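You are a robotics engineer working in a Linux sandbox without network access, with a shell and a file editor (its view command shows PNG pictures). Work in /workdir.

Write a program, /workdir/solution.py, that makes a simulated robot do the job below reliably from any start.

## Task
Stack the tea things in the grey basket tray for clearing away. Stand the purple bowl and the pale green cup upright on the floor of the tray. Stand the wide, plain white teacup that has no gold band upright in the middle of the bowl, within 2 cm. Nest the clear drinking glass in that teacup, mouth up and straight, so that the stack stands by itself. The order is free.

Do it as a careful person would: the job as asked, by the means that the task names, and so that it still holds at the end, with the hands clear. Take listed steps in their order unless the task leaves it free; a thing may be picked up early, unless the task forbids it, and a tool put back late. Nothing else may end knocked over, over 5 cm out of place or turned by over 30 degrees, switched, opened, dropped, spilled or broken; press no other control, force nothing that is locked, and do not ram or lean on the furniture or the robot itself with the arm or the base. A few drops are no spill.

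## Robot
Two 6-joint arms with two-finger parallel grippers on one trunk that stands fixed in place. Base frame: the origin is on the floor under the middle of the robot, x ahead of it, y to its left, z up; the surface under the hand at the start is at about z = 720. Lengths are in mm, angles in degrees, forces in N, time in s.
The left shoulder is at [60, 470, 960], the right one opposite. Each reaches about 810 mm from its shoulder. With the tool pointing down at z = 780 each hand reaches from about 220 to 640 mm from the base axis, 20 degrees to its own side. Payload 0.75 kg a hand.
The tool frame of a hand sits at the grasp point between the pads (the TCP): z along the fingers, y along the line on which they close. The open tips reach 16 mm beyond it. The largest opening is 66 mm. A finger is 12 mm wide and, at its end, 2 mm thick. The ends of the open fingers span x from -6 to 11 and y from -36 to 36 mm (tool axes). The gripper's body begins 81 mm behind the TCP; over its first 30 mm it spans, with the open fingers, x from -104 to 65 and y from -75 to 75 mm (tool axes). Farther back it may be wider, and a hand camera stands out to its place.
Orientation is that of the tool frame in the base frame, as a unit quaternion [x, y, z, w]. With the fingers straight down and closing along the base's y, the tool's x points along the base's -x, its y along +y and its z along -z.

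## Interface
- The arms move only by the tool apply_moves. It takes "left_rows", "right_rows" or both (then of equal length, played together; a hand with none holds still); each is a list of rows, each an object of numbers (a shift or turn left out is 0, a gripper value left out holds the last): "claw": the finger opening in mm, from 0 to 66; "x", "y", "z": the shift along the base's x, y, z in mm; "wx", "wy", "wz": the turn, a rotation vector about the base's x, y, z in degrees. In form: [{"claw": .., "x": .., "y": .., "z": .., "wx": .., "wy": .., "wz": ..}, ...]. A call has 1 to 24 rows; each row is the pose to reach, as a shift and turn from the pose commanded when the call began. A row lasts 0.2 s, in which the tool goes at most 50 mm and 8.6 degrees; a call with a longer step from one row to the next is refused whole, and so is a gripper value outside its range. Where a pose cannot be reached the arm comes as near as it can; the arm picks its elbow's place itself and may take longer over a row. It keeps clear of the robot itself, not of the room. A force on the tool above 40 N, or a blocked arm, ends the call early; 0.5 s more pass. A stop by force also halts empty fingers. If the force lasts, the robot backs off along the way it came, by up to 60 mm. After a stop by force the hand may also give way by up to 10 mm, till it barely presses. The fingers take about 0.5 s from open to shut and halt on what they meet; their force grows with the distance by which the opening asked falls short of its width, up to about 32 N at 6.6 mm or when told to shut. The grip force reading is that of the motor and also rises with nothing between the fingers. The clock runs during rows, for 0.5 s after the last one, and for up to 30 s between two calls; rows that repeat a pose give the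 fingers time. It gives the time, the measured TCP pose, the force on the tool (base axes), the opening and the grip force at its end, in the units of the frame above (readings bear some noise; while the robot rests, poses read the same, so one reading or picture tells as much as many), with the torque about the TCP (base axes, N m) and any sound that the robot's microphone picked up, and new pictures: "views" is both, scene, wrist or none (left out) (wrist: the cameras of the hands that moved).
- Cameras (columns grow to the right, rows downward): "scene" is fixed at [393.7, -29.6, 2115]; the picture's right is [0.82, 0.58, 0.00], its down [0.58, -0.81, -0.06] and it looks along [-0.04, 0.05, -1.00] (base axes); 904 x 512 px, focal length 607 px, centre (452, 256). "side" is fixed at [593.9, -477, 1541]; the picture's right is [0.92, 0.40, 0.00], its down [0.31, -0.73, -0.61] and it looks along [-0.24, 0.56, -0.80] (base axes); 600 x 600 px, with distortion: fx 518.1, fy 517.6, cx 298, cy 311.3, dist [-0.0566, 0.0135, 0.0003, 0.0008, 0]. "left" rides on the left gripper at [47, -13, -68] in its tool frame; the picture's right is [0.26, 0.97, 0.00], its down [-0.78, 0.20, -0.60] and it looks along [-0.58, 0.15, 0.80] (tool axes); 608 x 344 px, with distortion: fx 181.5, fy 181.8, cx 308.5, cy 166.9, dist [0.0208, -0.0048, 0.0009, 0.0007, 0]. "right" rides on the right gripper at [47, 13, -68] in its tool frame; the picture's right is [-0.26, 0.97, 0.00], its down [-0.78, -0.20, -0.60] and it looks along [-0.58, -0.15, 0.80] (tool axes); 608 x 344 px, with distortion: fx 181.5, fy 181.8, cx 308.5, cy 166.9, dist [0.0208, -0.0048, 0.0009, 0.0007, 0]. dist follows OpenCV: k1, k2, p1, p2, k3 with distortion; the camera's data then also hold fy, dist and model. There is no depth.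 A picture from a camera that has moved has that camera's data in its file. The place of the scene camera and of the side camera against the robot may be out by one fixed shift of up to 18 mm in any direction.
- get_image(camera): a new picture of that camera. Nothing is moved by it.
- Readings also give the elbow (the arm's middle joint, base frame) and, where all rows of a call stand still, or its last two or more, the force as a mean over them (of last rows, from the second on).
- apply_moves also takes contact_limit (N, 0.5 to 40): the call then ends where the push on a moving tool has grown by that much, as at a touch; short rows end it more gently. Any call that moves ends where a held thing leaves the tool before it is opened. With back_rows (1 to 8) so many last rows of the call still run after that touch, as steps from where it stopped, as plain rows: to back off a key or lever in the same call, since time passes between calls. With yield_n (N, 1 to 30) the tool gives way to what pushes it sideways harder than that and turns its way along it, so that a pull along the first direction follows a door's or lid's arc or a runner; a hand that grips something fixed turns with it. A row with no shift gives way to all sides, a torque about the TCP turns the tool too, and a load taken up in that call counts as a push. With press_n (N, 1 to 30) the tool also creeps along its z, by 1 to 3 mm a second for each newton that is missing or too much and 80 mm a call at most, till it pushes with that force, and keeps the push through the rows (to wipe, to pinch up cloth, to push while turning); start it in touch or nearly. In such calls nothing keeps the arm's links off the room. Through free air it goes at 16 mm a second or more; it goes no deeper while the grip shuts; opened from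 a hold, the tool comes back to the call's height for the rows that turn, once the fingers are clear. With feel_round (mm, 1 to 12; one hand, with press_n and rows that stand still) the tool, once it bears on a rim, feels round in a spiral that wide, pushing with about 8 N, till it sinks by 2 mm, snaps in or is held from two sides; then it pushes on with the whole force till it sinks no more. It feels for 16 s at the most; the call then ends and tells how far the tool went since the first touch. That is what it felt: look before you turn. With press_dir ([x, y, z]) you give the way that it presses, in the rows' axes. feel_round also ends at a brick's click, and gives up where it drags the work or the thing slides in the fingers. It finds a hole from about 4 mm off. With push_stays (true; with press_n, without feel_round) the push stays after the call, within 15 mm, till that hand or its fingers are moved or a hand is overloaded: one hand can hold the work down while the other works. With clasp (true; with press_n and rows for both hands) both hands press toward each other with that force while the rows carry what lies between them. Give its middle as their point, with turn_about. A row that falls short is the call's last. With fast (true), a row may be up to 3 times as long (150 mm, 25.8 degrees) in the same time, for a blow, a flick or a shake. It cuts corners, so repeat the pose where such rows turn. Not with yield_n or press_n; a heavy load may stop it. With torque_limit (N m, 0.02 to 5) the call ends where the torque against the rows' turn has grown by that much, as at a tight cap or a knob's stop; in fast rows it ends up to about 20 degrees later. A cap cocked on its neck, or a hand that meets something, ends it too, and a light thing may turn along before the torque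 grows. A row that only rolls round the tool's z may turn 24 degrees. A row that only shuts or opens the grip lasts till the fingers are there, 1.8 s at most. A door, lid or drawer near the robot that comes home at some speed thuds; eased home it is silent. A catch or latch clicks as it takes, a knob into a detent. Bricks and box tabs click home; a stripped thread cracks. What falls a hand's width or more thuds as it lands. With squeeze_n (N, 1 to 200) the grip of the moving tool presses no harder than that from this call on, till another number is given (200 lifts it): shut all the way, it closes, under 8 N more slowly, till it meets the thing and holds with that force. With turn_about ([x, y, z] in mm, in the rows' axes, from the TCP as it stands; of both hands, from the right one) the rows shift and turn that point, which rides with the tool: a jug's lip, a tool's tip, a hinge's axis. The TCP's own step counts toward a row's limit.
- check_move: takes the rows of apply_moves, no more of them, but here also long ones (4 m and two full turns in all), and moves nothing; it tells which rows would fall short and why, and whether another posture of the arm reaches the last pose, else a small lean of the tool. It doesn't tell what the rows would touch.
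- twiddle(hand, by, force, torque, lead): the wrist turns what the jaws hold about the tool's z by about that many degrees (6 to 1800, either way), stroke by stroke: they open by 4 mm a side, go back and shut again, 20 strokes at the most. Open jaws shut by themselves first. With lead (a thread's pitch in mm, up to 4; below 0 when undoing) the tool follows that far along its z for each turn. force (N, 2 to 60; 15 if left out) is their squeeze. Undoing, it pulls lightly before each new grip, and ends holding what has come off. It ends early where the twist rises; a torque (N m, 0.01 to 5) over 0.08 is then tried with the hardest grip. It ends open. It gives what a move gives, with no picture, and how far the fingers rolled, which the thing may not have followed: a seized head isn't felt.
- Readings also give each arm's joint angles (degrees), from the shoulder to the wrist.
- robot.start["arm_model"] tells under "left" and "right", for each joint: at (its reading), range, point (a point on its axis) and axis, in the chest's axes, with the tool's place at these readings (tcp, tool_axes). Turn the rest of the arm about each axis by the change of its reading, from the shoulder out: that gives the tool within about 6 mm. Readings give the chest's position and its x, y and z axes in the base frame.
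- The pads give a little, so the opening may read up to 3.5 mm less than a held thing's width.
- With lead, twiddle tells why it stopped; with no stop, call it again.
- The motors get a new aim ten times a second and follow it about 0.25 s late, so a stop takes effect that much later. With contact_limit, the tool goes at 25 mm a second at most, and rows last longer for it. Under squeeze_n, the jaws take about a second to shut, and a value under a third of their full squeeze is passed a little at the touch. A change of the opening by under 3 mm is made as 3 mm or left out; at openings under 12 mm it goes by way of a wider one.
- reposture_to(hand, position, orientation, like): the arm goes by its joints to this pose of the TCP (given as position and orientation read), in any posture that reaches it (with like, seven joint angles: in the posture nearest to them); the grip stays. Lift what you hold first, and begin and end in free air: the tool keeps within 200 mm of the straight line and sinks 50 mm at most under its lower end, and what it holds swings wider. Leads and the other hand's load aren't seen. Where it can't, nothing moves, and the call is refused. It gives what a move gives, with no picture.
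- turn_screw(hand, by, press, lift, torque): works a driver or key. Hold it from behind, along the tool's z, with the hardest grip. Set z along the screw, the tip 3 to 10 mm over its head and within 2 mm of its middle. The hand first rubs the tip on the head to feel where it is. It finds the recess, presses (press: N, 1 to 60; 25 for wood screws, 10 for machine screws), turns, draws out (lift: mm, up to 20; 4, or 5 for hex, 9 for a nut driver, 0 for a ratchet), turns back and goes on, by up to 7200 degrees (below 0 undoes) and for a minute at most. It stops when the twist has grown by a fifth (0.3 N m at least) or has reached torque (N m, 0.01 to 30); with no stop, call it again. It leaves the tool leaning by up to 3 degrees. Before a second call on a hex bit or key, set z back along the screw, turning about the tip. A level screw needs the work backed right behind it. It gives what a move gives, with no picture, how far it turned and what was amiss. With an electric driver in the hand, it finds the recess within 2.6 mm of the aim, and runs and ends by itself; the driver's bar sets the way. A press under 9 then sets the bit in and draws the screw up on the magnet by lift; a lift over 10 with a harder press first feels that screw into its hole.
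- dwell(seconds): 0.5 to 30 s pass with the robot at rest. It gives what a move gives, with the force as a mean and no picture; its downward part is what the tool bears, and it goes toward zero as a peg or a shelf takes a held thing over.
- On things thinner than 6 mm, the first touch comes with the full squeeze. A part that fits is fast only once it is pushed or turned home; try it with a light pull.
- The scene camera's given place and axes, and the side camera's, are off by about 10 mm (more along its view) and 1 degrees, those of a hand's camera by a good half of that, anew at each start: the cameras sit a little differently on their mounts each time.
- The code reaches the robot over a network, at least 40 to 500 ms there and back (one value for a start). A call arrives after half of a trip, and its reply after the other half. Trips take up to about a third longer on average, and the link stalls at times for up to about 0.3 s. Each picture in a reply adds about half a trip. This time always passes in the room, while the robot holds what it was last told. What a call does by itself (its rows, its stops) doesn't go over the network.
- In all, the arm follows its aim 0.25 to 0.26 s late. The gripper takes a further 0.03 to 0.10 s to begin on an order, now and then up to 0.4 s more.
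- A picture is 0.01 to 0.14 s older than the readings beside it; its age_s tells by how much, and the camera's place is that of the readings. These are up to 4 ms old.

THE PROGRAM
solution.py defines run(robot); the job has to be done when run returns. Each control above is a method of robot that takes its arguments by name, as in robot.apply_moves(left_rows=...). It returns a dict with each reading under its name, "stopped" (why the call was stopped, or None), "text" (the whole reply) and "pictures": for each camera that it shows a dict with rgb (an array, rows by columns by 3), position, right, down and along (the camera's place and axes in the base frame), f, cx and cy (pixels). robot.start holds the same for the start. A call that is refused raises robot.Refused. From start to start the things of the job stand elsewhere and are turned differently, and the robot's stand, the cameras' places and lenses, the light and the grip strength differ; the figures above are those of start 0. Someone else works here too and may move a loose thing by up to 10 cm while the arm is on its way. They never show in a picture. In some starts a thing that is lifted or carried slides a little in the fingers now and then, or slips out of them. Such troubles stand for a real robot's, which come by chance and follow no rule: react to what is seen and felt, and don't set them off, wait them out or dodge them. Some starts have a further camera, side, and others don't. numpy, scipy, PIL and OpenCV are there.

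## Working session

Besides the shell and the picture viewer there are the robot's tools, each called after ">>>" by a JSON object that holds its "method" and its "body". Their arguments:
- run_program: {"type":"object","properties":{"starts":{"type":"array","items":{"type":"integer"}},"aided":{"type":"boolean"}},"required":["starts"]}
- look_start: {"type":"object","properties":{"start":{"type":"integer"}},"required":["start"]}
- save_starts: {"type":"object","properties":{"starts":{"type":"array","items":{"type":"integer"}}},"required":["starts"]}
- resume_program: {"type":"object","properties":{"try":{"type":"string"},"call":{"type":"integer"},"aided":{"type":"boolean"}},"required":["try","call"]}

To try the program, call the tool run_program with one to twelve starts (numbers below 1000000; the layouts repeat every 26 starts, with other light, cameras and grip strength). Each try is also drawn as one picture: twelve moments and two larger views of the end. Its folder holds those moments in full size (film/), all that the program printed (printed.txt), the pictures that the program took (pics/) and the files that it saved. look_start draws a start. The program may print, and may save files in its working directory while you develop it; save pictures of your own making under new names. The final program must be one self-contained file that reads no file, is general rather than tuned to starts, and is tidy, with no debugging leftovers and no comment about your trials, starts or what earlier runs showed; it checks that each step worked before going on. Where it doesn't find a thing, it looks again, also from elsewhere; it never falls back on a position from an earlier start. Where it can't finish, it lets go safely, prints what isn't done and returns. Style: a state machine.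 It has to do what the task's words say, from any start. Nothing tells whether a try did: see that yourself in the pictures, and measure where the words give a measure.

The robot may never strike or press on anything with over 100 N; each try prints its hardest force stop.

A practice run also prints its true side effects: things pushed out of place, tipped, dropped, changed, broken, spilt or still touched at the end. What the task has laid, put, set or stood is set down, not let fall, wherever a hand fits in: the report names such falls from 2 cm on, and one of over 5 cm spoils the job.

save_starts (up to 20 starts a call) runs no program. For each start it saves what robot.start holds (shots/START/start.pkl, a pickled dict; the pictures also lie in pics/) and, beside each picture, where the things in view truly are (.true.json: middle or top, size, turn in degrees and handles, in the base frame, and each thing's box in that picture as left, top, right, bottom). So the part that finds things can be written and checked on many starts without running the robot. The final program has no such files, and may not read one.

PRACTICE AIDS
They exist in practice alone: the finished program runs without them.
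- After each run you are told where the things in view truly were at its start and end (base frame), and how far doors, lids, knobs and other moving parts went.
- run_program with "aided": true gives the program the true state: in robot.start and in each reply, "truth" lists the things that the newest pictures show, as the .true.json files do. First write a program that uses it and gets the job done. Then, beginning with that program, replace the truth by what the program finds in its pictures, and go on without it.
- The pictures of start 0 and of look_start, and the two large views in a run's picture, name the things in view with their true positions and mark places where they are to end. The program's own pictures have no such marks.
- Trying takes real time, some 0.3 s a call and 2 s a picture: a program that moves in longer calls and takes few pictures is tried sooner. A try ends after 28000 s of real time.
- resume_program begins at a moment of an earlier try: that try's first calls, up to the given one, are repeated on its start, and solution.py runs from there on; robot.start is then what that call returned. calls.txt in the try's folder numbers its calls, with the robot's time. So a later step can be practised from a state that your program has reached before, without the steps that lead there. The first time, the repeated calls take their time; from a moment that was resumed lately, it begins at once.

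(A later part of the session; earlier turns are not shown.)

>>> {"method": "run_program", "body": {"starts": [1307,2711,4099,7919,15485,32452,49979,67867,86028,104395,512927,999331], "aided": true}}

```text
start 1307: the program ran to its end; ended at 358 s after 165 calls; force stops 0; side effects: none; picture: runs/038_start1307/film.png
truly, at the start (base frame, mm): purple plastic bowl middle [319.0, 280.0, 760.0], turned -168.0 degrees; grey basket tray top [453.0, -52.0, 723.0], turned 93.0 degrees; gold-banded cup middle [435.0, -304.0, 755.0], turned -90.0 degrees; teacup middle [520.0, 178.0, 751.0], turned -90.0 degrees; purple tub top [319.0, 280.0, 724.0], turned -168.0 degrees; drinking glass middle [320.0, -290.0, 774.0], turned -90.0 degrees; teacup top [520.0, 190.0, 727.0], turned -90.0 degrees; grey basket tray middle [453.0, -52.0, 754.0], turned 93.0 degrees; small paper scrap middle [654.0, -73.0, 721.0], its own corners [[649.0, -62.0, 721.0], [649.0, -84.0, 721.0], [659.0, -84.0, 721.0], [659.0, -62.0, 720.0]], 100% lying open
truly, at the end (base frame, mm): purple plastic bowl middle [388.0, -29.0, 763.0], turned 73.0 degrees; grey basket tray top [453.0, -52.0, 723.0], turned 93.0 degrees; gold-banded cup middle [530.0, -104.0, 758.0], turned 17.0 degrees; teacup middle [387.0, -40.0, 758.0], turned -147.0 degrees; purple tub top [388.0, -29.0, 727.0], turned 73.0 degrees; drinking glass middle [397.0, -32.0, 793.0], turned 47.0 degrees; teacup top [397.0, -33.0, 734.0], turned -147.0 degrees; pink tea box lid middle [520.0, -455.0, 765.0], turned 25.0 degrees; left zip lip middle [231.0, -645.0, 723.0], turned -86.0 degrees; pink tea box middle [520.0, -455.0, 743.0], turned 25.0 degrees; clear zip bag middle [298.0, -700.0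, 727.0]; middle zip lip middle [235.0, -705.0, 723.0], turned -86.0 degrees; pink sugar box lid middle [565.0, -550.0, 765.0], turned 28.0 degrees; bag clip arm middle [482.0, -663.0, 725.0], turned to 0.0 degrees (shut 0.0, open 70.0); pink sugar box middle [565.0, -550.0, 743.0], turned 28.0 degrees; yellow bag clip middle [483.0, -669.0, 725.0], turned 62.0 degrees
truly, parts that move: bag clip catch turns from 0 (shut) to 35 (open) degrees: -0 at the start, -0 to -0 on the way, -0 at the end; bag clip arm turns from 0 (shut) to 70 (open) degrees: 0 at the start, 0 to 0 on the way, 0 at the end
approach: the drinking glass is not where it was

start 2711: the program ran to its end; ended at 341 s after 156 calls; force stops 0; side effects: none; picture: runs/038_start2711/film.png
truly, at the start (base frame, mm): purple plastic bowl middle [319.0, 280.0, 760.0], turned -168.0 degrees; grey basket tray top [453.0, -52.0, 723.0], turned 93.0 degrees; gold-banded cup middle [435.0, -304.0, 755.0], turned -90.0 degrees; teacup middle [520.0, 178.0, 751.0], turned -90.0 degrees; purple tub top [319.0, 280.0, 724.0], turned -168.0 degrees; drinking glass middle [320.0, -290.0, 774.0], turned -90.0 degrees; teacup top [520.0, 190.0, 727.0], turned -90.0 degrees; grey basket tray middle [453.0, -52.0, 754.0], turned 93.0 degrees; small paper scrap middle [654.0, -73.0, 721.0], its own corners [[649.0, -62.0, 721.0], [649.0, -84.0, 721.0], [659.0, -84.0, 721.0], [659.0, -62.0, 720.0]], 100% lying open
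truly, at the end (base frame, mm): purple plastic bowl middle [387.0, -29.0, 763.0], turned 71.0 degrees; grey basket tray top [453.0, -52.0, 723.0], turned 93.0 degrees; gold-banded cup middle [528.0, -107.0, 758.0], turned 9.0 degrees; teacup middle [385.0, -42.0, 758.0], turned -136.0 degrees; purple tub top [387.0, -29.0, 727.0], turned 71.0 degrees; drinking glass middle [393.0, -32.0, 793.0], turned 15.0 degrees; teacup top [393.0, -33.0, 734.0], turned -136.0 degrees; pink tea box lid middle [520.0, -455.0, 765.0], turned 25.0 degrees; left zip lip middle [231.0, -645.0, 723.0], turned -86.0 degrees; pink tea box middle [520.0, -455.0, 743.0], turned 25.0 degrees; clear zip bag middle [298.0, -700.0, 727.0]; middle zip lip middle [235.0, -705.0, 723.0], turned -86.0 degrees; pink sugar box lid middle [565.0, -550.0, 765.0], turned 28.0 degrees; bag clip catch middle [505.0, -622.0, 725.0], turned to -0.0 degrees (shut 0.0, open 35.0); bag clip arm middle [482.0, -663.0, 725.0], turned to 0.0 degrees (shut 0.0, open 70.0); pink sugar box middle [565.0, -550.0, 743.0], turned 28.0 degrees
truly, parts that move: bag clip catch turns from 0 (shut) to 35 (open) degrees: -0 at the start, -0 to -0 on the way, -0 at the end; bag clip arm turns from 0 (shut) to 70 (open) degrees: 0 at the start, 0 to 0 on the way, 0 at the end

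start 4099: the program ran to its end; ended at 326 s after 158 calls; force stops 0; side effects: none; picture: runs/038_start4099/film.png
truly, at the start (base frame, mm): purple plastic bowl middle [312.0, 361.0, 760.0], turned 114.0 degrees; grey basket tray top [402.0, 52.0, 723.0], turned 91.0 degrees; gold-banded cup middle [435.0, -204.0, 755.0], turned -90.0 degrees; teacup middle [520.0, 278.0, 751.0], turned -90.0 degrees; purple tub top [312.0, 361.0, 724.0], turned 114.0 degrees; drinking glass middle [320.0, -190.0, 774.0], turned -90.0 degrees; teacup top [520.0, 290.0, 727.0], turned -90.0 degrees; grey basket tray middle [402.0, 52.0, 754.0], turned 91.0 degrees; small paper scrap middle [654.0, 27.0, 721.0], its own corners [[649.0, 38.0, 721.0], [649.0, 16.0, 721.0], [659.0, 16.0, 721.0], [659.0, 38.0, 720.0]], 100% lying open; pink tea box lid middle [520.0, -355.0, 765.0], turned 25.0 degrees; paper napkin middle [627.0, 453.0, 725.0], its own corners [[582.0, 507.0, 724.0], [599.0, 390.0, 725.0], [672.0, 400.0, 725.0], [656.0, 517.0, 725.0]], 100% lying open; paper napkin middle [630.0, 457.0, 724.0], its own corners [[587.0, 511.0, 724.0], [599.0, 394.0, 724.0], [673.0, 402.0, 724.0], [661.0, 519.0, 724.0]], 100% lying open; paper napkin middle [636.0, 449.0, 724.0], its own corners [[600.0, 508.0, 724.0], [599.0, 390.0, 724.0], [673.0, 390.0, 724.0], [674.0, 508.0, 724.0]], 100% lying open; pink tea box middle [520.0, -355.0, 743.0], turned 25.0 degrees
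truly, at the end (base frame, mm): purple plastic bowl middle [338.0, 33.0, 763.0], turned 115.0 degrees; grey basket tray top [402.0, 52.0, 723.0], turned 91.0 degrees; gold-banded cup middle [491.0, -8.0, 758.0], turned 12.0 degrees; teacup middle [342.0, 23.0, 758.0], turned -118.0 degrees; purple tub top [338.0, 33.0, 727.0], turned 115.0 degrees; drinking glass middle [347.0, 34.0, 793.0], turned -26.0 degrees; teacup top [348.0, 34.0, 734.0], turned -118.0 degrees; left zip lip middle [231.0, -545.0, 723.0], turned -86.0 degrees; clear zip bag middle [298.0, -600.0, 727.0]; middle zip lip middle [235.0, -605.0, 723.0], turned -86.0 degrees; pink tea box lid middle [520.0, -355.0, 765.0], turned 25.0 degrees; right zip lip middle [239.0, -664.0, 723.0], turned -86.0 degrees; bag clip arm middle [482.0, -564.0, 725.0], turned to 0.0 degrees (shut 0.0, open 70.0); yellow bag clip middle [483.0, -569.0, 725.0], turned 62.0 degrees; pink sugar box lid middle [565.0, -450.0, 765.0], turned 28.0 degrees; pink tea box middle [520.0, -355.0, 743.0], turned 25.0 degrees
truly, parts that move: bag clip catch turns from 0 (shut) to 35 (open) degrees: -0 at the start, -0 to -0 on the way, -0 at the end; bag clip arm turns from 0 (shut) to 70 (open) degrees: 0 at the start, 0 to 0 on the way, 0 at the end

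start 7919: the program ran to its end; ended at 296 s after 151 calls; force stops 0; side effects: none; picture: runs/038_start7919/film.png
truly, at the start (base frame, mm): purple plastic bowl middle [296.0, 297.0, 760.0], turned -151.0 degrees; grey basket tray top [440.0, 0.0, 723.0], turned -90.0 degrees; gold-banded cup middle [435.0, -254.0, 755.0], turned -90.0 degrees; teacup middle [520.0, 228.0, 751.0], turned -90.0 degrees; purple tub top [296.0, 297.0, 724.0], turned -151.0 degrees; drinking glass middle [320.0, -240.0, 774.0], turned -90.0 degrees; teacup top [520.0, 240.0, 727.0], turned -90.0 degrees; grey basket tray middle [440.0, 0.0, 754.0], turned -90.0 degrees; paper napkin middle [627.0, 403.0, 725.0], its own corners [[582.0, 457.0, 724.0], [599.0, 340.0, 725.0], [672.0, 350.0, 725.0], [656.0, 467.0, 725.0]], 100% lying open; paper napkin middle [630.0, 407.0, 724.0], its own corners [[587.0, 461.0, 724.0], [599.0, 344.0, 724.0], [673.0, 352.0, 724.0], [661.0, 469.0, 724.0]], 100% lying open; paper napkin middle [636.0, 399.0, 724.0], its own corners [[600.0, 458.0, 724.0], [599.0, 340.0, 724.0], [673.0, 340.0, 724.0], [674.0, 458.0, 724.0]], 100% lying open
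truly, at the end (base frame, mm): purple plastic bowl middle [379.0, -3.0, 763.0], turned 58.0 degrees; grey basket tray top [440.0, 0.0, 723.0], turned -90.0 degrees; gold-banded cup middle [529.0, -47.0, 758.0], turned 44.0 degrees; teacup middle [383.0, -12.0, 758.0], turned -118.0 degrees; purple tub top [379.0, -3.0, 727.0], turned 58.0 degrees; drinking glass middle [388.0, -2.0, 793.0], turned 11.0 degrees; teacup top [388.0, -2.0, 734.0], turned -118.0 degrees; left zip lip middle [231.0, -595.0, 723.0], turned -86.0 degrees; pink tea box lid middle [520.0, -405.0, 765.0], turned 25.0 degrees; clear zip bag middle [298.0, -650.0, 727.0]; middle zip lip middle [235.0, -655.0, 723.0], turned -86.0 degrees; pink tea box middle [520.0, -405.0, 743.0], turned 25.0 degrees; pink sugar box lid middle [565.0, -500.0, 765.0], turned 28.0 degrees; bag clip catch middle [505.0, -572.0, 725.0], turned to -0.0 degrees (shut 0.0, open 35.0); bag clip arm middle [482.0, -614.0, 725.0], turned to 0.0 degrees (shut 0.0, open 70.0); right zip lip middle [239.0, -714.0, 723.0], turned -86.0 degrees
truly, parts that move: bag clip arm turns from 0 (shut) to 70 (open) degrees: 0 at the start, 0 to 0 on the way, 0 at the end; bag clip catch turns from 0 (shut) to 35 (open) degrees: -0 at the start, -0 to -0 on the way, -0 at the end

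start 15485: the program ran to its end; ended at 307 s after 154 calls; force stops 0; side effects: none; picture: runs/038_start15485/film.png
truly, at the start (base frame, mm): purple plastic bowl middle [296.0, 297.0, 760.0], turned -150.0 degrees; grey basket tray top [440.0, 0.0, 723.0], turned -90.0 degrees; gold-banded cup middle [435.0, -254.0, 755.0], turned -90.0 degrees; teacup middle [520.0, 228.0, 751.0], turned -90.0 degrees; purple tub top [296.0, 297.0, 724.0], turned -150.0 degrees; drinking glass middle [320.0, -240.0, 774.0], turned -90.0 degrees; teacup top [520.0, 240.0, 727.0], turned -90.0 degrees; grey basket tray middle [440.0, 0.0, 754.0], turned -90.0 degrees; paper napkin middle [627.0, 404.0, 725.0], its own corners [[582.0, 457.0, 724.0], [599.0, 340.0, 725.0], [672.0, 350.0, 725.0], [656.0, 467.0, 725.0]], 100% lying open; paper napkin middle [630.0, 407.0, 724.0], its own corners [[587.0, 462.0, 724.0], [599.0, 344.0, 724.0], [673.0, 352.0, 724.0], [660.0, 469.0, 724.0]], 100% lying open; small paper scrap middle [654.0, -23.0, 721.0], its own corners [[649.0, -12.0, 721.0], [649.0, -34.0, 721.0], [659.0, -34.0, 721.0], [659.0, -12.0, 720.0]], 100% lying open; paper napkin middle [636.0, 399.0, 724.0], its own corners [[599.0, 458.0, 724.0], [599.0, 340.0, 724.0], [673.0, 340.0, 724.0], [673.0, 458.0, 724.0]], 100% lying open; pink tea box lid middle [520.0, -405.0, 765.0], turned 25.0 degrees; pink tea box middle [520.0, -405.0, 743.0], turned 25.0 degrees
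truly, at the end (base frame, mm): purple plastic bowl middle [382.0, -4.0, 763.0], turned 60.0 degrees; grey basket tray top [440.0, 0.0, 723.0], turned -90.0 degrees; gold-banded cup middle [533.0, -61.0, 758.0], turned 17.0 degrees; teacup middle [382.0, -12.0, 758.0], turned -118.0 degrees; purple tub top [382.0, -4.0, 727.0], turned 60.0 degrees; drinking glass middle [388.0, -1.0, 793.0], turned 20.0 degrees; teacup top [388.0, -1.0, 734.0], turned -118.0 degrees; left zip lip middle [231.0, -595.0, 723.0], turned -86.0 degrees; pink tea box lid middle [520.0, -405.0, 765.0], turned 25.0 degrees; clear zip bag middle [298.0, -650.0, 727.0]; middle zip lip middle [235.0, -655.0, 723.0], turned -86.0 degrees; pink tea box middle [520.0, -405.0, 743.0], turned 25.0 degrees; pink sugar box lid middle [565.0, -500.0, 765.0], turned 28.0 degrees; bag clip catch middle [505.0, -572.0, 725.0], turned to -0.0 degrees (shut 0.0, open 35.0); bag clip arm middle [482.0, -613.0, 725.0], turned to 0.0 degrees (shut 0.0, open 70.0); right zip lip middle [239.0, -714.0, 723.0], turned -86.0 degrees
truly, parts that move: bag clip catch turns from 0 (shut) to 35 (open) degrees: -0 at the start, -0 to -0 on the way, -0 at the end; bag clip arm turns from 0 (shut) to 70 (open) degrees: 0 at the start, 0 to 0 on the way, 0 at the end

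start 32452: the program ran to its end; ended at 282 s after 152 calls; force stops 0; side effects: none; picture: runs/038_start32452/film.png
truly, at the start (base frame, mm): purple plastic bowl middle [314.0, 345.0, 760.0], turned -143.0 degrees; grey basket tray top [413.0, -83.0, 723.0], turned 82.0 degrees; gold-banded cup middle [435.0, -304.0, 755.0], turned -90.0 degrees; teacup middle [520.0, 178.0, 751.0], turned -90.0 degrees; purple tub top [314.0, 345.0, 724.0], turned -143.0 degrees; drinking glass middle [320.0, -290.0, 774.0], turned -90.0 degrees; teacup top [520.0, 190.0, 727.0], turned -90.0 degrees; grey basket tray middle [413.0, -83.0, 754.0], turned 82.0 degrees; small paper scrap middle [654.0, -73.0, 721.0], its own corners [[649.0, -62.0, 721.0], [649.0, -84.0, 721.0], [659.0, -84.0, 721.0], [659.0, -62.0, 720.0]], 100% lying open; pink tea box lid middle [520.0, -455.0, 765.0], turned 25.0 degrees; pink tea box middle [520.0, -455.0, 743.0], turned 25.0 degrees; black napkin holder middle [675.0, -385.0, 757.0], turned -140.0 degrees; gold-banded cup middle [750.0, -264.0, 755.0], turned -90.0 degrees
truly, at the end (base frame, mm): purple plastic bowl middle [351.0, -55.0, 763.0], turned -53.0 degrees; grey basket tray top [413.0, -83.0, 723.0], turned 82.0 degrees; gold-banded cup middle [490.0, -153.0, 758.0], turned -30.0 degrees; teacup middle [350.0, -64.0, 758.0], turned -148.0 degrees; purple tub top [351.0, -55.0, 727.0], turned -53.0 degrees; drinking glass middle [361.0, -58.0, 793.0], turned -30.0 degrees; teacup top [360.0, -58.0, 734.0], turned -148.0 degrees; pink tea box lid middle [520.0, -455.0, 765.0], turned 25.0 degrees; left zip lip middle [231.0, -645.0, 723.0], turned -86.0 degrees; pink tea box middle [520.0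, -455.0, 743.0], turned 25.0 degrees; clear zip bag middle [298.0, -700.0, 727.0]; middle zip lip middle [235.0, -705.0, 723.0], turned -86.0 degrees; pink sugar box lid middle [565.0, -550.0, 765.0], turned 28.0 degrees; pink sugar box middle [565.0, -550.0, 743.0], turned 28.0 degrees; bag clip arm middle [482.0, -664.0, 725.0], turned to 0.0 degrees (shut 0.0, open 70.0); yellow bag clip middle [483.0, -669.0, 725.0], turned 62.0 degrees
truly, parts that move: bag clip catch turns from 0 (shut) to 35 (open) degrees: -0 at the start, -0 to -0 on the way, -0 at the end; bag clip arm turns from 0 (shut) to 70 (open) degrees: 0 at the start, 0 to 0 on the way, 0 at the end; kettle lid turns from 0 (shut) to 82 (open) degrees: -0 at the start, -0 to -0 on the way, -0 at the end

start 49979: the program ran to its end; ended at 338 s after 170 calls; force stops 0; side effects: none; picture: runs/038_start49979/film.png
truly, at the start (base frame, mm): purple plastic bowl middle [319.0, 280.0, 760.0], turned -168.0 degrees; grey basket tray top [453.0, -52.0, 723.0], turned 93.0 degrees; gold-banded cup middle [435.0, -304.0, 755.0], turned -90.0 degrees; teacup middle [520.0, 178.0, 751.0], turned -90.0 degrees; purple tub top [319.0, 280.0, 724.0], turned -168.0 degrees; drinking glass middle [320.0, -290.0, 774.0], turned -90.0 degrees; teacup top [520.0, 190.0, 727.0], turned -90.0 degrees; grey basket tray middle [453.0, -52.0, 754.0], turned 93.0 degrees; paper napkin middle [627.0, 354.0, 725.0], its own corners [[582.0, 407.0, 724.0], [599.0, 290.0, 725.0], [672.0, 300.0, 725.0], [656.0, 417.0, 725.0]], 100% lying open; paper napkin middle [630.0, 357.0, 724.0], its own corners [[587.0, 412.0, 724.0], [599.0, 294.0, 724.0], [673.0, 302.0, 724.0], [660.0, 419.0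, 724.0]], 100% lying open; paper napkin middle [636.0, 349.0, 724.0], its own corners [[599.0, 408.0, 724.0], [599.0, 290.0, 724.0], [673.0, 290.0, 724.0], [673.0, 408.0, 724.0]], 100% lying open
truly, at the end (base frame, mm): purple plastic bowl middle [386.0, -28.0, 763.0], turned 44.0 degrees; grey basket tray top [453.0, -52.0, 723.0], turned 93.0 degrees; gold-banded cup middle [522.0, -99.0, 758.0], turned 43.0 degrees; teacup middle [382.0, -37.0, 758.0], turned -146.0 degrees; purple tub top [386.0, -28.0, 727.0], turned 44.0 degrees; drinking glass middle [393.0, -30.0, 793.0], turned 15.0 degrees; teacup top [392.0, -30.0, 734.0], turned -146.0 degrees; left zip lip middle [231.0, -645.0, 723.0], turned -86.0 degrees; pink tea box lid middle [520.0, -455.0, 765.0], turned 25.0 degrees; pink tea box middle [520.0, -455.0, 743.0], turned 25.0 degrees; clear zip bag middle [298.0, -700.0, 727.0]; middle zip lip middle [235.0, -705.0, 723.0], turned -86.0 degrees; pink sugar box lid middle [565.0, -550.0, 765.0], turned 28.0 degrees; pink sugar box middle [565.0, -550.0, 743.0], turned 28.0 degrees; right zip lip middle [239.0, -764.0, 723.0], turned -86.0 degrees
truly, parts that move: bag clip catch turns from 0 (shut) to 35 (open) degrees: -0 at the start, -0 to -0 on the way, -0 at the end; bag clip arm turns from 0 (shut) to 70 (open) degrees: 0 at the start, 0 to 0 on the way, 0 at the end
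approach: the purple bowl is not where it was

start 67867: the program ran to its end; ended at 365 s after 168 calls; force stops 0; side effects: none; picture: runs/038_start67867/film.png
truly, at the start (base frame, mm): purple plastic bowl middle [319.0, 280.0, 760.0], turned -168.0 degrees; grey basket tray top [453.0, -52.0, 723.0], turned 93.0 degrees; gold-banded cup middle [435.0, -304.0, 755.0], turned -90.0 degrees; teacup middle [520.0, 178.0, 751.0], turned -90.0 degrees; purple tub top [319.0, 280.0, 724.0], turned -168.0 degrees; drinking glass middle [320.0, -290.0, 774.0], turned -90.0 degrees; teacup top [520.0, 190.0, 727.0], turned -90.0 degrees; grey basket tray middle [453.0, -52.0, 754.0], turned 93.0 degrees
truly, at the end (base frame, mm): purple plastic bowl middle [389.0, -30.0, 763.0], turned 85.0 degrees; grey basket tray top [453.0, -52.0, 723.0], turned 93.0 degrees; gold-banded cup middle [531.0, -100.0, 758.0], turned 35.0 degrees; teacup middle [385.0, -38.0, 758.0], turned -149.0 degrees; purple tub top [389.0, -30.0, 727.0], turned 85.0 degrees; drinking glass middle [396.0, -32.0, 793.0], turned 17.0 degrees; teacup top [396.0, -32.0, 734.0], turned -149.0 degrees; pink tea box lid middle [520.0, -455.0, 765.0], turned 25.0 degrees; left zip lip middle [231.0, -645.0, 723.0], turned -86.0 degrees; pink tea box middle [520.0, -455.0, 743.0], turned 25.0 degrees; clear zip bag middle [298.0, -700.0, 727.0]; middle zip lip middle [235.0, -705.0, 723.0], turned -86.0 degrees; pink sugar box lid middle [565.0, -550.0, 765.0], turned 28.0 degrees; bag clip catch middle [505.0, -622.0, 725.0], turned to -0.0 degrees (shut 0.0, open 35.0); bag clip arm middle [482.0, -664.0, 725.0], turned to 0.0 degrees (shut 0.0, open 70.0); pink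 sugar box middle [565.0, -550.0, 743.0], turned 28.0 degrees
truly, parts that move: bag clip catch turns from 0 (shut) to 35 (open) degrees: -0 at the start, -0 to -0 on the way, -0 at the end; bag clip arm turns from 0 (shut) to 70 (open) degrees: 0 at the start, 0 to 0 on the way, 0 at the end
approach: the purple bowl is not where it was

start 86028: the program ran to its end; ended at 333 s after 165 calls; force stops 0; side effects: none; picture: runs/038_start86028/film.png
truly, at the start (base frame, mm): purple plastic bowl middle [290.0, 263.0, 760.0], turned -8.0 degrees; grey basket tray top [440.0, 0.0, 723.0], turned -90.0 degrees; gold-banded cup middle [435.0, -254.0, 755.0], turned -90.0 degrees; teacup middle [520.0, 228.0, 751.0], turned -90.0 degrees; purple tub top [290.0, 263.0, 724.0], turned -8.0 degrees; drinking glass middle [320.0, -240.0, 774.0], turned -90.0 degrees; teacup top [520.0, 240.0, 727.0], turned -90.0 degrees; grey basket tray middle [440.0, 0.0, 754.0], turned -90.0 degrees; pink tea box lid middle [520.0, -405.0, 765.0], turned 25.0 degrees; small paper scrap middle [654.0, -23.0, 721.0], its own corners [[649.0, -12.0, 721.0], [649.0, -34.0, 721.0], [659.0, -34.0, 721.0], [659.0, -12.0, 720.0]], 100% lying open
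truly, at the end (base frame, mm): purple plastic bowl middle [379.0, -6.0, 763.0], turned -157.0 degrees; grey basket tray top [440.0, 0.0, 723.0], turned -90.0 degrees; gold-banded cup middle [525.0, -62.0, 758.0], turned 20.0 degrees; teacup middle [379.0, -19.0, 758.0], turned -121.0 degrees; purple tub top [379.0, -6.0, 727.0], turned -157.0 degrees; drinking glass middle [385.0, -9.0, 793.0], turned 1.0 degrees; teacup top [385.0, -9.0, 734.0], turned -121.0 degrees; left zip lip middle [231.0, -595.0, 723.0], turned -86.0 degrees; clear zip bag middle [298.0, -650.0, 727.0]; pink tea box lid middle [520.0, -405.0, 765.0], turned 25.0 degrees; middle zip lip middle [235.0, -655.0, 723.0], turned -86.0 degrees; pink tea box middle [520.0, -405.0, 743.0], turned 25.0 degrees; pink sugar box lid middle [565.0, -500.0, 765.0], turned 28.0 degrees; right zip lip middle [239.0, -714.0, 723.0], turned -86.0 degrees; bag clip catch middle [505.0, -572.0, 725.0], turned to -0.0 degrees (shut 0.0, open 35.0); bag clip arm middle [482.0, -613.0, 725.0], turned to 0.0 degrees (shut 0.0, open 70.0)
truly, parts that move: bag clip catch turns from 0 (shut) to 35 (open) degrees: -0 at the start, -0 to -0 on the way, -0 at the end; bag clip arm turns from 0 (shut) to 70 (open) degrees: 0 at the start, 0 to 0 on the way, 0 at the end
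approach: the purple bowl is not where it was

start 104395: the program ran to its end; ended at 281 s after 155 calls; force stops 0; side effects: none; picture: runs/038_start104395/film.png
truly, at the start (base frame, mm): purple plastic bowl middle [324.0, 354.0, 760.0], turned 135.0 degrees; grey basket tray top [448.0, -22.0, 723.0], turned -79.0 degrees; gold-banded cup middle [435.0, -254.0, 755.0], turned -90.0 degrees; teacup middle [520.0, 228.0, 751.0], turned -90.0 degrees; purple tub top [324.0, 354.0, 724.0], turned 135.0 degrees; drinking glass middle [320.0, -240.0, 774.0], turned -90.0 degrees; teacup top [520.0, 240.0, 727.0], turned -90.0 degrees; grey basket tray middle [448.0, -22.0, 754.0], turned -79.0 degrees; small paper scrap middle [654.0, -23.0, 721.0], its own corners [[649.0, -12.0, 721.0], [649.0, -34.0, 721.0], [659.0, -34.0, 721.0], [659.0, -12.0, 720.0]], 100% lying open
truly, at the end (base frame, mm): purple plastic bowl middle [380.0, -15.0, 763.0], turned 165.0 degrees; grey basket tray top [448.0, -22.0, 723.0], turned -79.0 degrees; gold-banded cup middle [531.0, -63.0, 758.0], turned 21.0 degrees; teacup middle [379.0, -28.0, 758.0], turned -121.0 degrees; purple tub top [380.0, -15.0, 727.0], turned 165.0 degrees; drinking glass middle [385.0, -17.0, 793.0], turned 34.0 degrees; teacup top [385.0, -18.0, 734.0], turned -121.0 degrees; left zip lip middle [231.0, -595.0, 723.0], turned -86.0 degrees; pink tea box lid middle [520.0, -405.0, 765.0], turned 25.0 degrees; clear zip bag middle [298.0, -650.0, 727.0]; middle zip lip middle [235.0, -655.0, 723.0], turned -86.0 degrees; pink tea box middle [520.0, -405.0, 743.0], turned 25.0 degrees; pink sugar box lid middle [565.0, -500.0, 765.0], turned 28.0 degrees; bag clip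 arm middle [482.0, -613.0, 725.0], turned to 0.0 degrees (shut 0.0, open 70.0); right zip lip middle [239.0, -714.0, 723.0], turned -86.0 degrees; yellow bag clip middle [483.0, -619.0, 725.0], turned 62.0 degrees
truly, parts that move: bag clip catch turns from 0 (shut) to 35 (open) degrees: -0 at the start, -0 to -0 on the way, -0 at the end; bag clip arm turns from 0 (shut) to 70 (open) degrees: 0 at the start, 0 to 0 on the way, 0 at the end

start 512927: the program ran to its end; ended at 367 s after 190 calls; force stops 0; side effects: none; picture: runs/038_start512927/film.png
truly, at the start (base frame, mm): purple plastic bowl middle [271.0, 349.0, 760.0], turned -125.0 degrees; grey basket tray top [455.0, 13.0, 723.0], turned -88.0 degrees; gold-banded cup middle [435.0, -254.0, 755.0], turned -90.0 degrees; teacup middle [520.0, 228.0, 751.0], turned -90.0 degrees; purple tub top [271.0, 349.0, 724.0], turned -125.0 degrees; drinking glass middle [320.0, -240.0, 774.0], turned -90.0 degrees; teacup top [520.0, 240.0, 727.0], turned -90.0 degrees; paper napkin middle [627.0, 403.0, 725.0], its own corners [[582.0, 457.0, 724.0], [599.0, 340.0, 725.0], [672.0, 350.0, 725.0], [656.0, 467.0, 725.0]], 100% lying open; paper napkin middle [630.0, 407.0, 724.0], its own corners [[587.0, 461.0, 724.0], [599.0, 344.0, 724.0], [673.0, 352.0, 724.0], [661.0, 469.0, 724.0]], 100% lying open; paper napkin middle [636.0, 399.0, 724.0], its own corners [[600.0, 458.0, 724.0], [599.0, 340.0, 724.0], [673.0, 340.0, 724.0], [674.0, 458.0, 724.0]], 100% lying open; grey basket tray middle [455.0, 13.0, 754.0], turned -88.0 degrees; small paper scrap middle [654.0, -23.0, 721.0], its own corners [[649.0, -12.0, 721.0], [649.0, -34.0, 721.0], [659.0, -34.0, 721.0],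 [659.0, -12.0, 720.0]], 100% lying open
truly, at the end (base frame, mm): purple plastic bowl middle [393.0, -3.0, 763.0], turned 120.0 degrees; grey basket tray top [455.0, 13.0, 723.0], turned -88.0 degrees; gold-banded cup middle [547.0, -57.0, 758.0], turned 12.0 degrees; teacup middle [394.0, -16.0, 758.0], turned -118.0 degrees; purple tub top [393.0, -3.0, 727.0], turned 120.0 degrees; drinking glass middle [399.0, -4.0, 793.0], turned 18.0 degrees; teacup top [400.0, -5.0, 734.0], turned -118.0 degrees; left zip lip middle [231.0, -595.0, 723.0], turned -86.0 degrees; clear zip bag middle [298.0, -650.0, 727.0]; pink tea box lid middle [520.0, -405.0, 765.0], turned 25.0 degrees; middle zip lip middle [235.0, -655.0, 723.0], turned -86.0 degrees; pink tea box middle [520.0, -405.0, 743.0], turned 25.0 degrees; pink sugar box lid middle [565.0, -500.0, 765.0], turned 28.0 degrees; right zip lip middle [239.0, -714.0, 723.0], turned -86.0 degrees; bag clip catch middle [505.0, -572.0, 725.0], turned to -0.0 degrees (shut 0.0, open 35.0); bag clip arm middle [482.0, -614.0, 725.0], turned to 0.0 degrees (shut 0.0, open 70.0)
truly, parts that move: bag clip catch turns from 0 (shut) to 35 (open) degrees: -0 at the start, -0 to -0 on the way, -0 at the end; bag clip arm turns from 0 (shut) to 70 (open) degrees: 0 at the start, 0 to 0 on the way, 0 at the end
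approach: the purple bowl is not where it was
carry: the right arm was stopped: stopped in row 15 (right hand): the held thing left the tool; the commanded pose is now the measured one

start 999331: the program ran to its end; ended at 457 s after 236 calls; force stops 0; side effects: none; picture: runs/038_start999331/film.png
truly, at the start (base frame, mm): purple plastic bowl middle [349.0, 276.0, 760.0], turned 6.0 degrees; grey basket tray top [440.0, 0.0, 723.0], turned -90.0 degrees; gold-banded cup middle [435.0, -254.0, 755.0], turned -90.0 degrees; teacup middle [520.0, 228.0, 751.0], turned -90.0 degrees; purple tub top [349.0, 276.0, 724.0], turned 6.0 degrees; drinking glass middle [320.0, -240.0, 774.0], turned -90.0 degrees; teacup top [520.0, 240.0, 727.0], turned -90.0 degrees; grey basket tray middle [440.0, 0.0, 754.0], turned -90.0 degrees; small paper scrap middle [654.0, -23.0, 721.0], its own corners [[649.0, -12.0, 721.0], [649.0, -34.0, 721.0], [659.0, -34.0, 721.0], [659.0, -12.0, 720.0]], 100% lying open; pink tea box lid middle [520.0, -405.0, 765.0], turned 25.0 degrees; pink tea box middle [520.0, -405.0, 743.0], turned 25.0 degrees; paper napkin middle [627.0, 404.0, 725.0], its own corners [[582.0, 457.0, 724.0], [599.0, 340.0, 725.0], [672.0, 350.0, 725.0], [656.0, 467.0, 725.0]], 100% lying open
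truly, at the end (base frame, mm): purple plastic bowl middle [380.0, 13.0, 763.0], turned -123.0 degrees; grey basket tray top [446.0, 9.0, 723.0], turned -93.0 degrees; gold-banded cup middle [530.0, -49.0, 758.0], turned 10.0 degrees; teacup middle [381.0, 3.0, 758.0], turned -120.0 degrees; purple tub top [380.0, 13.0, 727.0], turned -123.0 degrees; drinking glass middle [307.0, -163.0, 778.0], turned 171.0 degrees; teacup top [387.0, 13.0, 734.0], turned -120.0 degrees; left zip lip middle [231.0, -595.0, 723.0], turned -86.0 degrees; pink tea box lid middle [520.0, -405.0, 765.0], turned 25.0 degrees; clear zip bag middle [298.0, -650.0, 727.0]; middle zip lip middle [235.0, -655.0, 723.0], turned -86.0 degrees; pink tea box middle [520.0, -405.0, 743.0], turned 25.0 degrees; pink sugar box lid middle [565.0, -500.0, 765.0], turned 28.0 degrees; bag clip arm middle [482.0, -613.0, 725.0], turned to 0.0 degrees (shut 0.0, open 70.0); right zip lip middle [239.0, -714.0, 723.0], turned -86.0 degrees; yellow bag clip middle [483.0, -619.0, 725.0], turned 62.0 degrees
truly, parts that move: bag clip arm turns from 0 (shut) to 70 (open) degrees: 0 at the start, 0 to 0 on the way, 0 at the end; bag clip catch turns from 0 (shut) to 35 (open) degrees: -0 at the start, -0 to -0 on the way, -0 at the end
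carry: the right arm was stopped: stopped in row 11 (right hand): the held thing left the tool; the commanded pose is now the measured one
turn_round: row 13 steps farther than a row can; nothing moved
approach: a pose is out of the right arm's reach
approach: the drinking glass is not where it was
plan: no grip on the drinking glass will do
plan: no grip on the drinking glass will do
plan: no grip on the drinking glass will do
plan: no grip on the drinking glass will do
plan: no grip on the drinking glass will do
plan: no grip on the drinking glass will do
Not done: the drinking glass does not stand in the white teacup.
```

```bash
cd /workdir && python3 rep.py 038 | cut -c1-200; awk '/== lift glass/{f=1} f' runs/038_start999331/trace.txt | grep -v 'fit#' | cut -c1-200 | head -110
```

```text
038_start104395 cal 10 0.84 low b 1.00 c 0.84 t 0.99 g 0.64 | axis 6 box 13 glass 1 tilt [0, 0, 0, 1] []
038_start1307 cal 10 0.90 low b 0.96 c 0.86 t 0.96 g 0.67 | axis 10 box 11 glass 1 tilt [0, 0, 0, 1] ['approach/glass moved 62']
038_start15485 cal 10 0.92 low b 0.98 c 0.85 t 1.00 g 0.68 | axis 7 box 8 glass 0 tilt [0, 0, 0, 0] []
038_start2711 cal 10 0.94 low b 0.84 c 0.84 t 0.95 g 0.60 | axis 8 box 13 glass 2 tilt [0, 0, 0, 2] []
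038_start32452 cal 10 0.91 low b 1.00 c 0.85 t 1.00 g 0.69 | axis 10 box 9 glass 1 tilt [0, 0, 0, 1] []
038_start4099 cal 10 0.97 low b 1.00 c 0.84 t 0.98 g 0.57 | axis 10 box 11 glass 1 tilt [0, 0, 0, 1] []
038_start49979 cal 10 0.90 low b 1.00 c 0.88 t 0.95 g 0.70 | axis 7 box 10 glass 1 tilt [0, 0, 0, 1] ['approach/bowl moved 84']
038_start512927 cal 10 0.92 low b 0.99 c 0.81 t 0.99 g 0.61 | axis 7 box 13 glass 1 tilt [0, 0, 0, 1] ['approach/bowl moved 86', 'carry/cup moved 62']
038_start67867 cal 10 0.88 low b 0.91 c 0.89 t 0.98 g 0.66 | axis 7 box 9 glass 1 tilt [0, 0, 0, 1] ['approach/bowl moved 62']
038_start7919 cal 10 0.89 low b 0.97 c 0.82 t 1.00 g 0.72 | axis 10 box 10 glass 1 tilt [0, 0, 0, 0] []
038_start86028 cal 10 0.87 low b 0.99 c 0.82 t 0.88 g 0.64 | axis 7 box 13 glass 1 tilt [0, 0, 0, 1] ['approach/bowl moved 51']
038_start999331 cal 10 0.92 low b 0.92 c 0.84 t 0.96 g 0.46 | axis 7 box 10 glass 194 tilt [0, 0, 0, 31] ['carry/glass moved 115', 'turn_round/glass moved 78', 'approach/glass moved 78', 'approach/gla
132 == lift glass cpu 21
133   move right [ 322.6 -208.5  830.6] v 7 err [ 0.6  1.  -1.5 -0.   0.4 -0. ] F [ -0.5   0.1 -11.7] w 4.0 elb 111 j6 51 
134  held glass [ 0.5 -0.8 -1.2 -0.9  0.3  0.4] [ 321.3 -240.3  741.9   -1.     0.7   -0.1] TRUE [ 321. -237.  743.] tilt 1 yaw -90.0
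134 == carry glass cpu 21
136   move right [ 322.9 -208.5  917.9] v 14 err [ 1.5 -0.6 -0.9  0.  -0.7  0.2] F [ 0.2 -2.4  0.6] w 0.0 elb 106 j6 50 STOP stopped in row 11 (right hand): the held thing left the tool; the commanded
136 !! TROUBLE carry the right arm was stopped: stopped in row 11 (right hand): the held thing left the tool; the commanded pose is now the measured one
136 == recover glass cpu 21
137   move right [ 323.6 -206.3  961.9] v 8 err [ -3.2   0.2 -10.1  -0.7   1.1   0.4] F [ 0.1  0.1 -8.2] w 0.0 elb 102 j6 49 
137 == retrace glass cpu 21
138   move right [ 330.5 -241.2  922.2] v 30 err [-0.7 -2.2 -1.9 -0.7  0.1 -0.1] F [-8.8 -5.4 -1.9] w 51.5 elb 103 j6 38 
141   move right [ 349.  -288.3  936.4] v 30 err [-0.3  0.3  1.4  0.4  0.  -0.2] F [12.3  6.8  0.2] w 51.5 elb 114 j6 -57 
142 == choose glass cpu 22
144   move right [ 270. -450. 1040.] v 30 err [ 0.4  0.3 -0.1  0.1 -0.2 -0.5] F [ 5.1  0.1 -6.3] w 51.5 elb 120 j6 8 
146   guess glass [ 375. -460.  720.    0.    0.    0.] -> 0.11 [ 375.1 -459.9  719.9   -0.6    0.7   -0. ]
146   guess glass [ 283.4 -194.3  747.2  -50.   -68.8    0. ] -> 0.75 [ 280.6 -194.4  746.6  -49.   -69.1    0.6]
146  locate glass 4 True [ 280.6 -194.4  746.6  -49.   -69.1    0.6] TRUE [ 235. -163.  707.] tilt 84 yaw -124.0
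146 == plan glass cpu 25
146  grip right [ 1.  -0.7 28.1] laid pitch -60
146 == approach glass cpu 26
148   move right [ 257.9 -178.2  895. ] v 30 err [ 0.1 -0.6 -0.1 -0.3 -0.1  0.4] F [-8.4 -8.4  2.9] w 65.5 elb 113 j6 -123 
149  at glass [ 280.5 -197.7  746.7  -49.5  -69.1    0.4] TRUE [ 235. -163.  707.] tilt 84 yaw -124.0
150   move right [ 287.9 -203.   803.7] v 20 err [ 0.8  0.  -1.1  0.2  0.2  0.2] F [-4.3 -2.6  4.9] w 65.5 elb 114 j6 -137 
151  at glass [ 275.6 -193.   747.   -49.4  -70.2    0.8] TRUE [ 235. -163.  707.] tilt 84 yaw -124.0
152   move right [ 270.1 -189.1  781.7] v 20 err [-2.2 -0.9 -0.5 -0.1 -0.  -0.3] F [4.2 0.8 4.7] w 65.5 elb 116 j6 -137 
153  at glass [ 273.5 -193.   746.5  -49.1  -70.     0.9] TRUE [ 235. -163.  707.] tilt 84 yaw -124.0
153 == take glass cpu 27
154   move right [ 250.7 -177.   749.9] v 8 err [-1.1 -0.7  0.4 -0.2 -0.   0.3] F [ 0.1 -2.4  6. ] w 65.5 elb 117 j6 -140 
155  at glass [ 276.6 -195.1  746.   -49.   -69.8    1. ] TRUE [ 235. -163.  707.] tilt 84 yaw -124.0
156   move right [ 253.8 -179.1  749.5] v 8 err [ 2.7  1.2 -0.1  0.3  0.  -0. ] F [-9.2 -5.7  4.4] w 65.5 elb 115 j6 -141 
157   move right [ 253.8 -179.1  749.5] v 8 err [-1.  -0.3 -1.2  0.   0.1 -0.4] F [ 9.3  5.8 -9.7] w 65.5 elb 116 j6 -141 
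158  w 55.5 TRUE [ 234. -164.  706.] tilt 84 yaw -124.0
158 == lift glass cpu 27
159   move right [ 252.1 -180.   773. ] v 7 err [ 4.2 -2.1 -1.7 -0.  -1.   0.6] F [ 12.7   6.3 -14.7] w 55.2 elb 117 j6 -138 
159 == turn_round glass cpu 27
160   move right [ 256.3 -182.1  858.1] v 14 err [-1.5  2.7  0.8  0.1  0.4 -0.2] F [  0.9   1.6 -12.1] w 54.5 elb 116 j6 -127 
162 !! TROUBLE turn_round row 13 steps farther than a row can; nothing moved
162 == recover glass cpu 27
162 == let_down glass cpu 27
163   move right [ 295.2 -182.2  856.2] v 4 err [-1.3 -2.3  3.6  0.1 -0.8 -0. ] F [5.1 2.1 2. ] w 54.5 elb 136 j6 -93 
164   move right [ 295.2 -182.2  851.2] v 4 err [ 1.6  1.8  5.2  0.3 -0.9 -0. ] F [-5.2 -5.7  3.8] w 54.5 elb 136 j6 -95 
165   move right [ 295.2 -182.2  846.2] v 4 err [ 0.5 -2.1 -0.5 -0.   0.2 -0.5] F [-0.6  1.1  2.6] w 54.5 elb 136 j6 -99 
166   move right [ 295.2 -182.2  841.2] v 4 err [-2.3  0.9 -0.7  0.1  0.2  0.4] F [ 1.3 -0.4  4.6] w 54.5 elb 136 j6 -103 
167   move right [ 295.2 -182.2  836.2] v 4 err [-0.9 -1.1 -1.4 -0.3  0.4  0.1] F [-3.5 -1.6  4. ] w 54.5 elb 136 j6 -104 
168   move right [ 295.2 -182.2  831.2] v 4 err [ 0.3 -0.3  0.9  0.   0.3 -0. ] F [-2.5 -1.9  3.9] w 54.5 elb 136 j6 -107 
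169   move right [ 295.2 -182.2  826.2] v 4 err [ 2.1  2.   1.7  0.1 -0.6 -0.2] F [ 1.7 -0.5  4.9] w 54.5 elb 136 j6 -112 
170   move right [ 295.2 -182.2  821.2] v 4 err [ 0.8 -0.6 -0.5  0.1 -0.1 -0. ] F [-1.6  1.1  3.5] w 54.5 elb 137 j6 -116 
171   move right [ 295.2 -182.2  816.2] v 4 err [-1.3 -0.1 -0.1  0.1  0.1 -0.1] F [ 2.7 -2.3  5.1] w 54.2 elb 137 j6 -119 
172   move right [ 295.2 -182.2  811.2] v 4 err [ 0.7  1.5  1.1  0.2 -0.3 -0. ] F [-7.7 -6.5  6.7] w 54.2 elb 137 j6 -122 
173   move right [ 295.2 -182.2  806.2] v 4 err [ 0.9 -1.8 -1.4 -0.2 -0.  -0. ] F [0.3 3.2 4.4] w 54.0 elb 137 j6 -125 
174   move right [ 295.2 -182.2  801.2] v 4 err [-1.7 -0.3 -0.2 -0.1  0.4 -0.4] F [-0.2 -3.3  5.1] w 54.0 elb 137 j6 -127 
175   move right [ 295.2 -182.2  796.2] v 4 err [ 1.5  1.3  1.2  0.2 -0.1  0.4] F [-7.6 -5.5  7.3] w 53.8 elb 137 j6 -130 
176   move right [ 295.2 -182.2  791.2] v 4 err [-0.5 -1.5 -1.  -0.2 -0.3 -0.2] F [ 3.4 -2.3  5.3] w 53.8 elb 138 j6 -136 
177   move right [ 295.2 -182.2  786.2] v 4 err [ 0.2  1.7  1.1  0.1 -0.3  0.3] F [-6.3 -7.4  8. ] w 53.8 elb 137 j6 -137 
178   move right [ 295.2 -182.2  781.2] v 4 err [-0.6 -2.1 -2.1 -0.3  0.6 -0.1] F [-0.4  1.4  3.2] w 53.8 elb 137 j6 -138 
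179   move right [ 295.2 -182.2  776.2] v 4 err [-0.5 -1.  -0.1 -0.2  0.2 -0.3] F [-0.2 -1.7  5.5] w 53.8 elb 137 j6 -142 
180   move right [ 295.2 -182.2  771.2] v 4 err [ 2.3  3.   1.2  0.3 -0.7  0.3] F [-6.7 -6.6  6.9] w 53.8 elb 136 j6 -147 
181   move right [ 295.2 -182.2  766.2] v 4 err [-2.6 -1.9 -1.  -0.3  0.5 -0. ] F [-0.5  1.   5.2] w 53.8 elb 137 j6 -147 
182   move right [ 295.2 -182.2  761.2] v 4 err [ 1.6  0.7  0.5  0.4 -0.   0.1] F [-7.1 -4.6  7.4] w 53.8 elb 136 j6 -150 
183   move right [ 295.2 -182.2  756.2] v 4 err [ 1.2  2.4  2.   0.4 -0.2 -0.2] F [-3.1 -6.6  7.4] w 53.8 elb 136 j6 -152 
184   move right [ 295.2 -182.2  751.2] v 4 err [ 2.4  1.7  3.7  0.6 -0.7  0.2] F [-5.  -4.2 15.3] w 53.8 elb 136 j6 -155 
185 == recover glass cpu 27
186   move right [ 290.5 -206.   791.5] v 8 err [-3.8 -3.1 -3.9 -0.6 -0.   0. ] F [  7.3   7.2 -11.1] w 65.8 elb 142 j6 -143 
186 == retrace glass cpu 27
187   move right [ 286.7 -209.1  885. ] v 20 err [ 1.8  0.4  1.9  0.3 -0.2 -0.1] F [-0.3  2.4 -9.6] w 65.8 elb 139 j6 -84 
189   move right [ 298.  -207.3  922.2] v 30 err [-0.2  0.5 -0.2  0.2 -0.1 -0.1] F [-9.  -9.1 -2.9] w 51.8 elb 102 j6 37 
192   move right [ 322.6 -251.5  936.4] v 30 err [-0.7  0.8  1.1 -0.  -0.   0.1] F [10.8  9.6  0.3] w 51.8 elb 114 j6 -57 
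193 == choose glass cpu 28
195   move right [ 270. -450. 1040.] v 30 err [ 0.4  1.1 -0.4  0.3  0.1 -0.3] F [ 1.7  0.7 -7.9] w 51.8 elb 120 j6 7 
197   guess tray [447.5   5.  720.    0.    0.   87. ] -> 0.80 [446.7   6.8 719.7  -0.    0.   86.5]
197   guess tray [407.5   7.5 720.    0.    0.   87. ] -> 0.35 [409.7   9.1 719.8  -0.    0.   86.5]
197   guess tray [412.5  47.5 720.    0.    0.  177. ] -> 0.47 [409.   49.  719.8   0.   -0.  176.4]
197  locate tray 4 True [446.7   6.8 719.7  -0.    0.   86.5] TRUE [446.   9. 720.] tilt 0 yaw -93.0
197   guess bowl [380.   10.  722.7   0.    0.    0. ] -> 0.95 [380.8   8.3 720.3  -1.6   0.2   0. ]
197  locate bowl 4 True [380.8   8.3 720.3  -1.6   0.2   0. ] TRUE [380.  13. 723.] tilt 0 yaw -123.0
197   guess teacup [390.   10.  724.3   0.    0.    0. ] -> 0.86 [386.7   8.6 725.2  -1.9   1.6  -0. ]
197  locate teacup 4 True [ 386.7    8.6  725.2   -1.9    1.6 -120. ] TRUE [387.2  13.8 727. ] tilt 0 yaw -120.0
197   guess glass [ 333.4 -125.8  747.2   63.2  -56.9   -0. ] -> 0.41 [ 330.4 -128.   747.4   64.9  -55.     1.8]
197   guess glass [ 276.7 -218.2  747.2  -73.6   42.5    0. ] -> 0.37 [ 275.5 -212.7  747.1  -70.3   48.3   -4.5]
197   guess glass [ 254.1 -110.2  747.2   50.    68.8    0. ] -> 0.31 [ 253.2 -107.8  747.5   48.5   70.     1.3]
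197   guess glass [ 286.9 -222.7  747.2  -80.8   26.3    0. ] -> 0.34 [ 277.  -222.6  747.2  -76.7   39.3   -9.2]
197   guess glass [459.2 -93.7 747.2  -0.  -85.   -0. ] -> 0.38 [460.2 -95.7 747.1  -1.5 -85.   -1. ]
197  locate glass 4 False [ 291.5 -207.7  751.1  -82.5   18.5  -68. ] TRUE [ 307. -163.  711.] tilt 31 yaw 171.0
197 == seek glass cpu 36
198   move left [ 400.4  259.8 1002.2] v 30 err [-0.3 -0.3 -6.2  0.4  0.7  0.1] F [-14.    9.6  -4.3] w 52.5 elb 77 j6 0 
200   move left [ 270.  450. 1040.] v 30 err [-0.4  0.6 -0.   0.3  0.3 -0. ] F [10.6 -2.6  4.5] w 52.5 elb 120 j6 5 
200   guess glass [ 273.9 -231.1  747.2  -84.5    8.9   -0. ] -> -0.05 [ 273.9 -231.1  747.2  -84.5    8.9    0. ]
200   guess glass [ 342.3 -110.2  747.2  -73.6  -42.5   -0. ] -> -0.11 [ 339.8 -113.7  747.2  -76.4  -37.7   -3.8]
200   guess glass [288.7 -11.3 747.2  73.6  42.5   0. ] -> 0.07 [288.7 -11.3 747.2  73.6  42.5   0. ]
200   guess glass [ 357.4 -103.6  747.2  -63.2  -56.9    0. ] -> -0.19 [ 357.4 -103.2  747.2  -64.5  -55.5   -1.3]
200   guess glass [292.9  -6.7 747.2  80.8  26.3   0. ] -> -0.16 [296.8  -5.9 747.2  81.5  24.2  -1.5]
200  locate glass 1 False [ 291.5 -207.7  751.1  -82.5   18.5  -68. ] TRUE [ 307. -163.  711.] tilt 31 yaw 171.0
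201   move right [ 400.4 -259.8 1002.2] v 30 err [-0.3  0.3 -3.8 -0.1  0.6  0.3] F [-13.3  -9.5  -5.7] w 51.8 elb 76 j6 1 
203   move right [ 270. -450. 1040.] v 30 err [-1.2  0.4  0.6 -0.1  0.1  0. ] F [10.2  2.2  4.5] w 51.8 elb 120 j6 7 
203   guess glass [ 477.5 -100.   722.7    0.     0.     0. ] -> 0.57 [482.1 -94.3 724.3  -7.6   6.4  -0. ]
203   guess glass [ 285.9 -219.1  747.2  -84.5    8.9   -0. ] -> 0.38 [ 289.3 -219.5  747.2  -84.8    6.     1.9]
203   guess glass [ 303.1 -112.4  747.2   84.5   -8.9    0. ] -> 0.25 [ 298.5 -109.8  747.2   85.3   -2.4    4.4]
203   guess glass [ 326.  -134.9  747.2  -17.7  -83.1    0. ] -> 0.21 [ 322.7 -140.2  747.2  -21.4  -82.3   -2.5]
203   guess glass [ 309.1 -219.1  747.2  -84.5   -8.9    0. ] -> 0.38 [ 298.3 -220.7  747.2  -86.2    7.3  -10.9]
203   guess glass [ 274.9 -210.7  747.2  -80.8   26.3    0. ] -> 0.33 [ 278.  -212.1  747.2  -83.5   17.9    5.9]
203  locate glass 1 True [482.1 -94.3 724.3  -7.6   6.4  -0. ] TRUE [ 307. -163.  711.] tilt 31 yaw 171.0
203 == plan glass cpu 39
203  grip right [-24.5 -21.1  85.7]  pitch 0
203 == approach glass cpu 39
205   move right [ 467.4 -103.8  904.2] v 30 err [-0.4 -0.2 -1.7  0.1 -0.2  0.2] F [-19.9 -19.3  -4.2] w 29.8 elb 42 j6 -91 
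206  at glass [483.6 -87.5 724.1 -13.3  12.8  -0. ] TRUE [ 307. -163.  711.] tilt 31 yaw 171.0
206 !! TROUBLE approach a pose is out of the right arm's reach
206 == recover glass cpu 40
207   move right [ 461.2 -107.9  943.3] v 8 err [ 0.1  0.2  1.4 -0.1  0.1 -0.1] F [ 1.2  0.3 -7.8] w 29.8 elb 38 j6 -91 
207 == choose glass cpu 40
209   move right [ 270. -450. 1040.] v 30 err [-0.3 -1.6  0.6 -0.5 -0.2 -0.4] F [11.3 -0.6  4.2] w 29.8 elb 120 j6 7 
```

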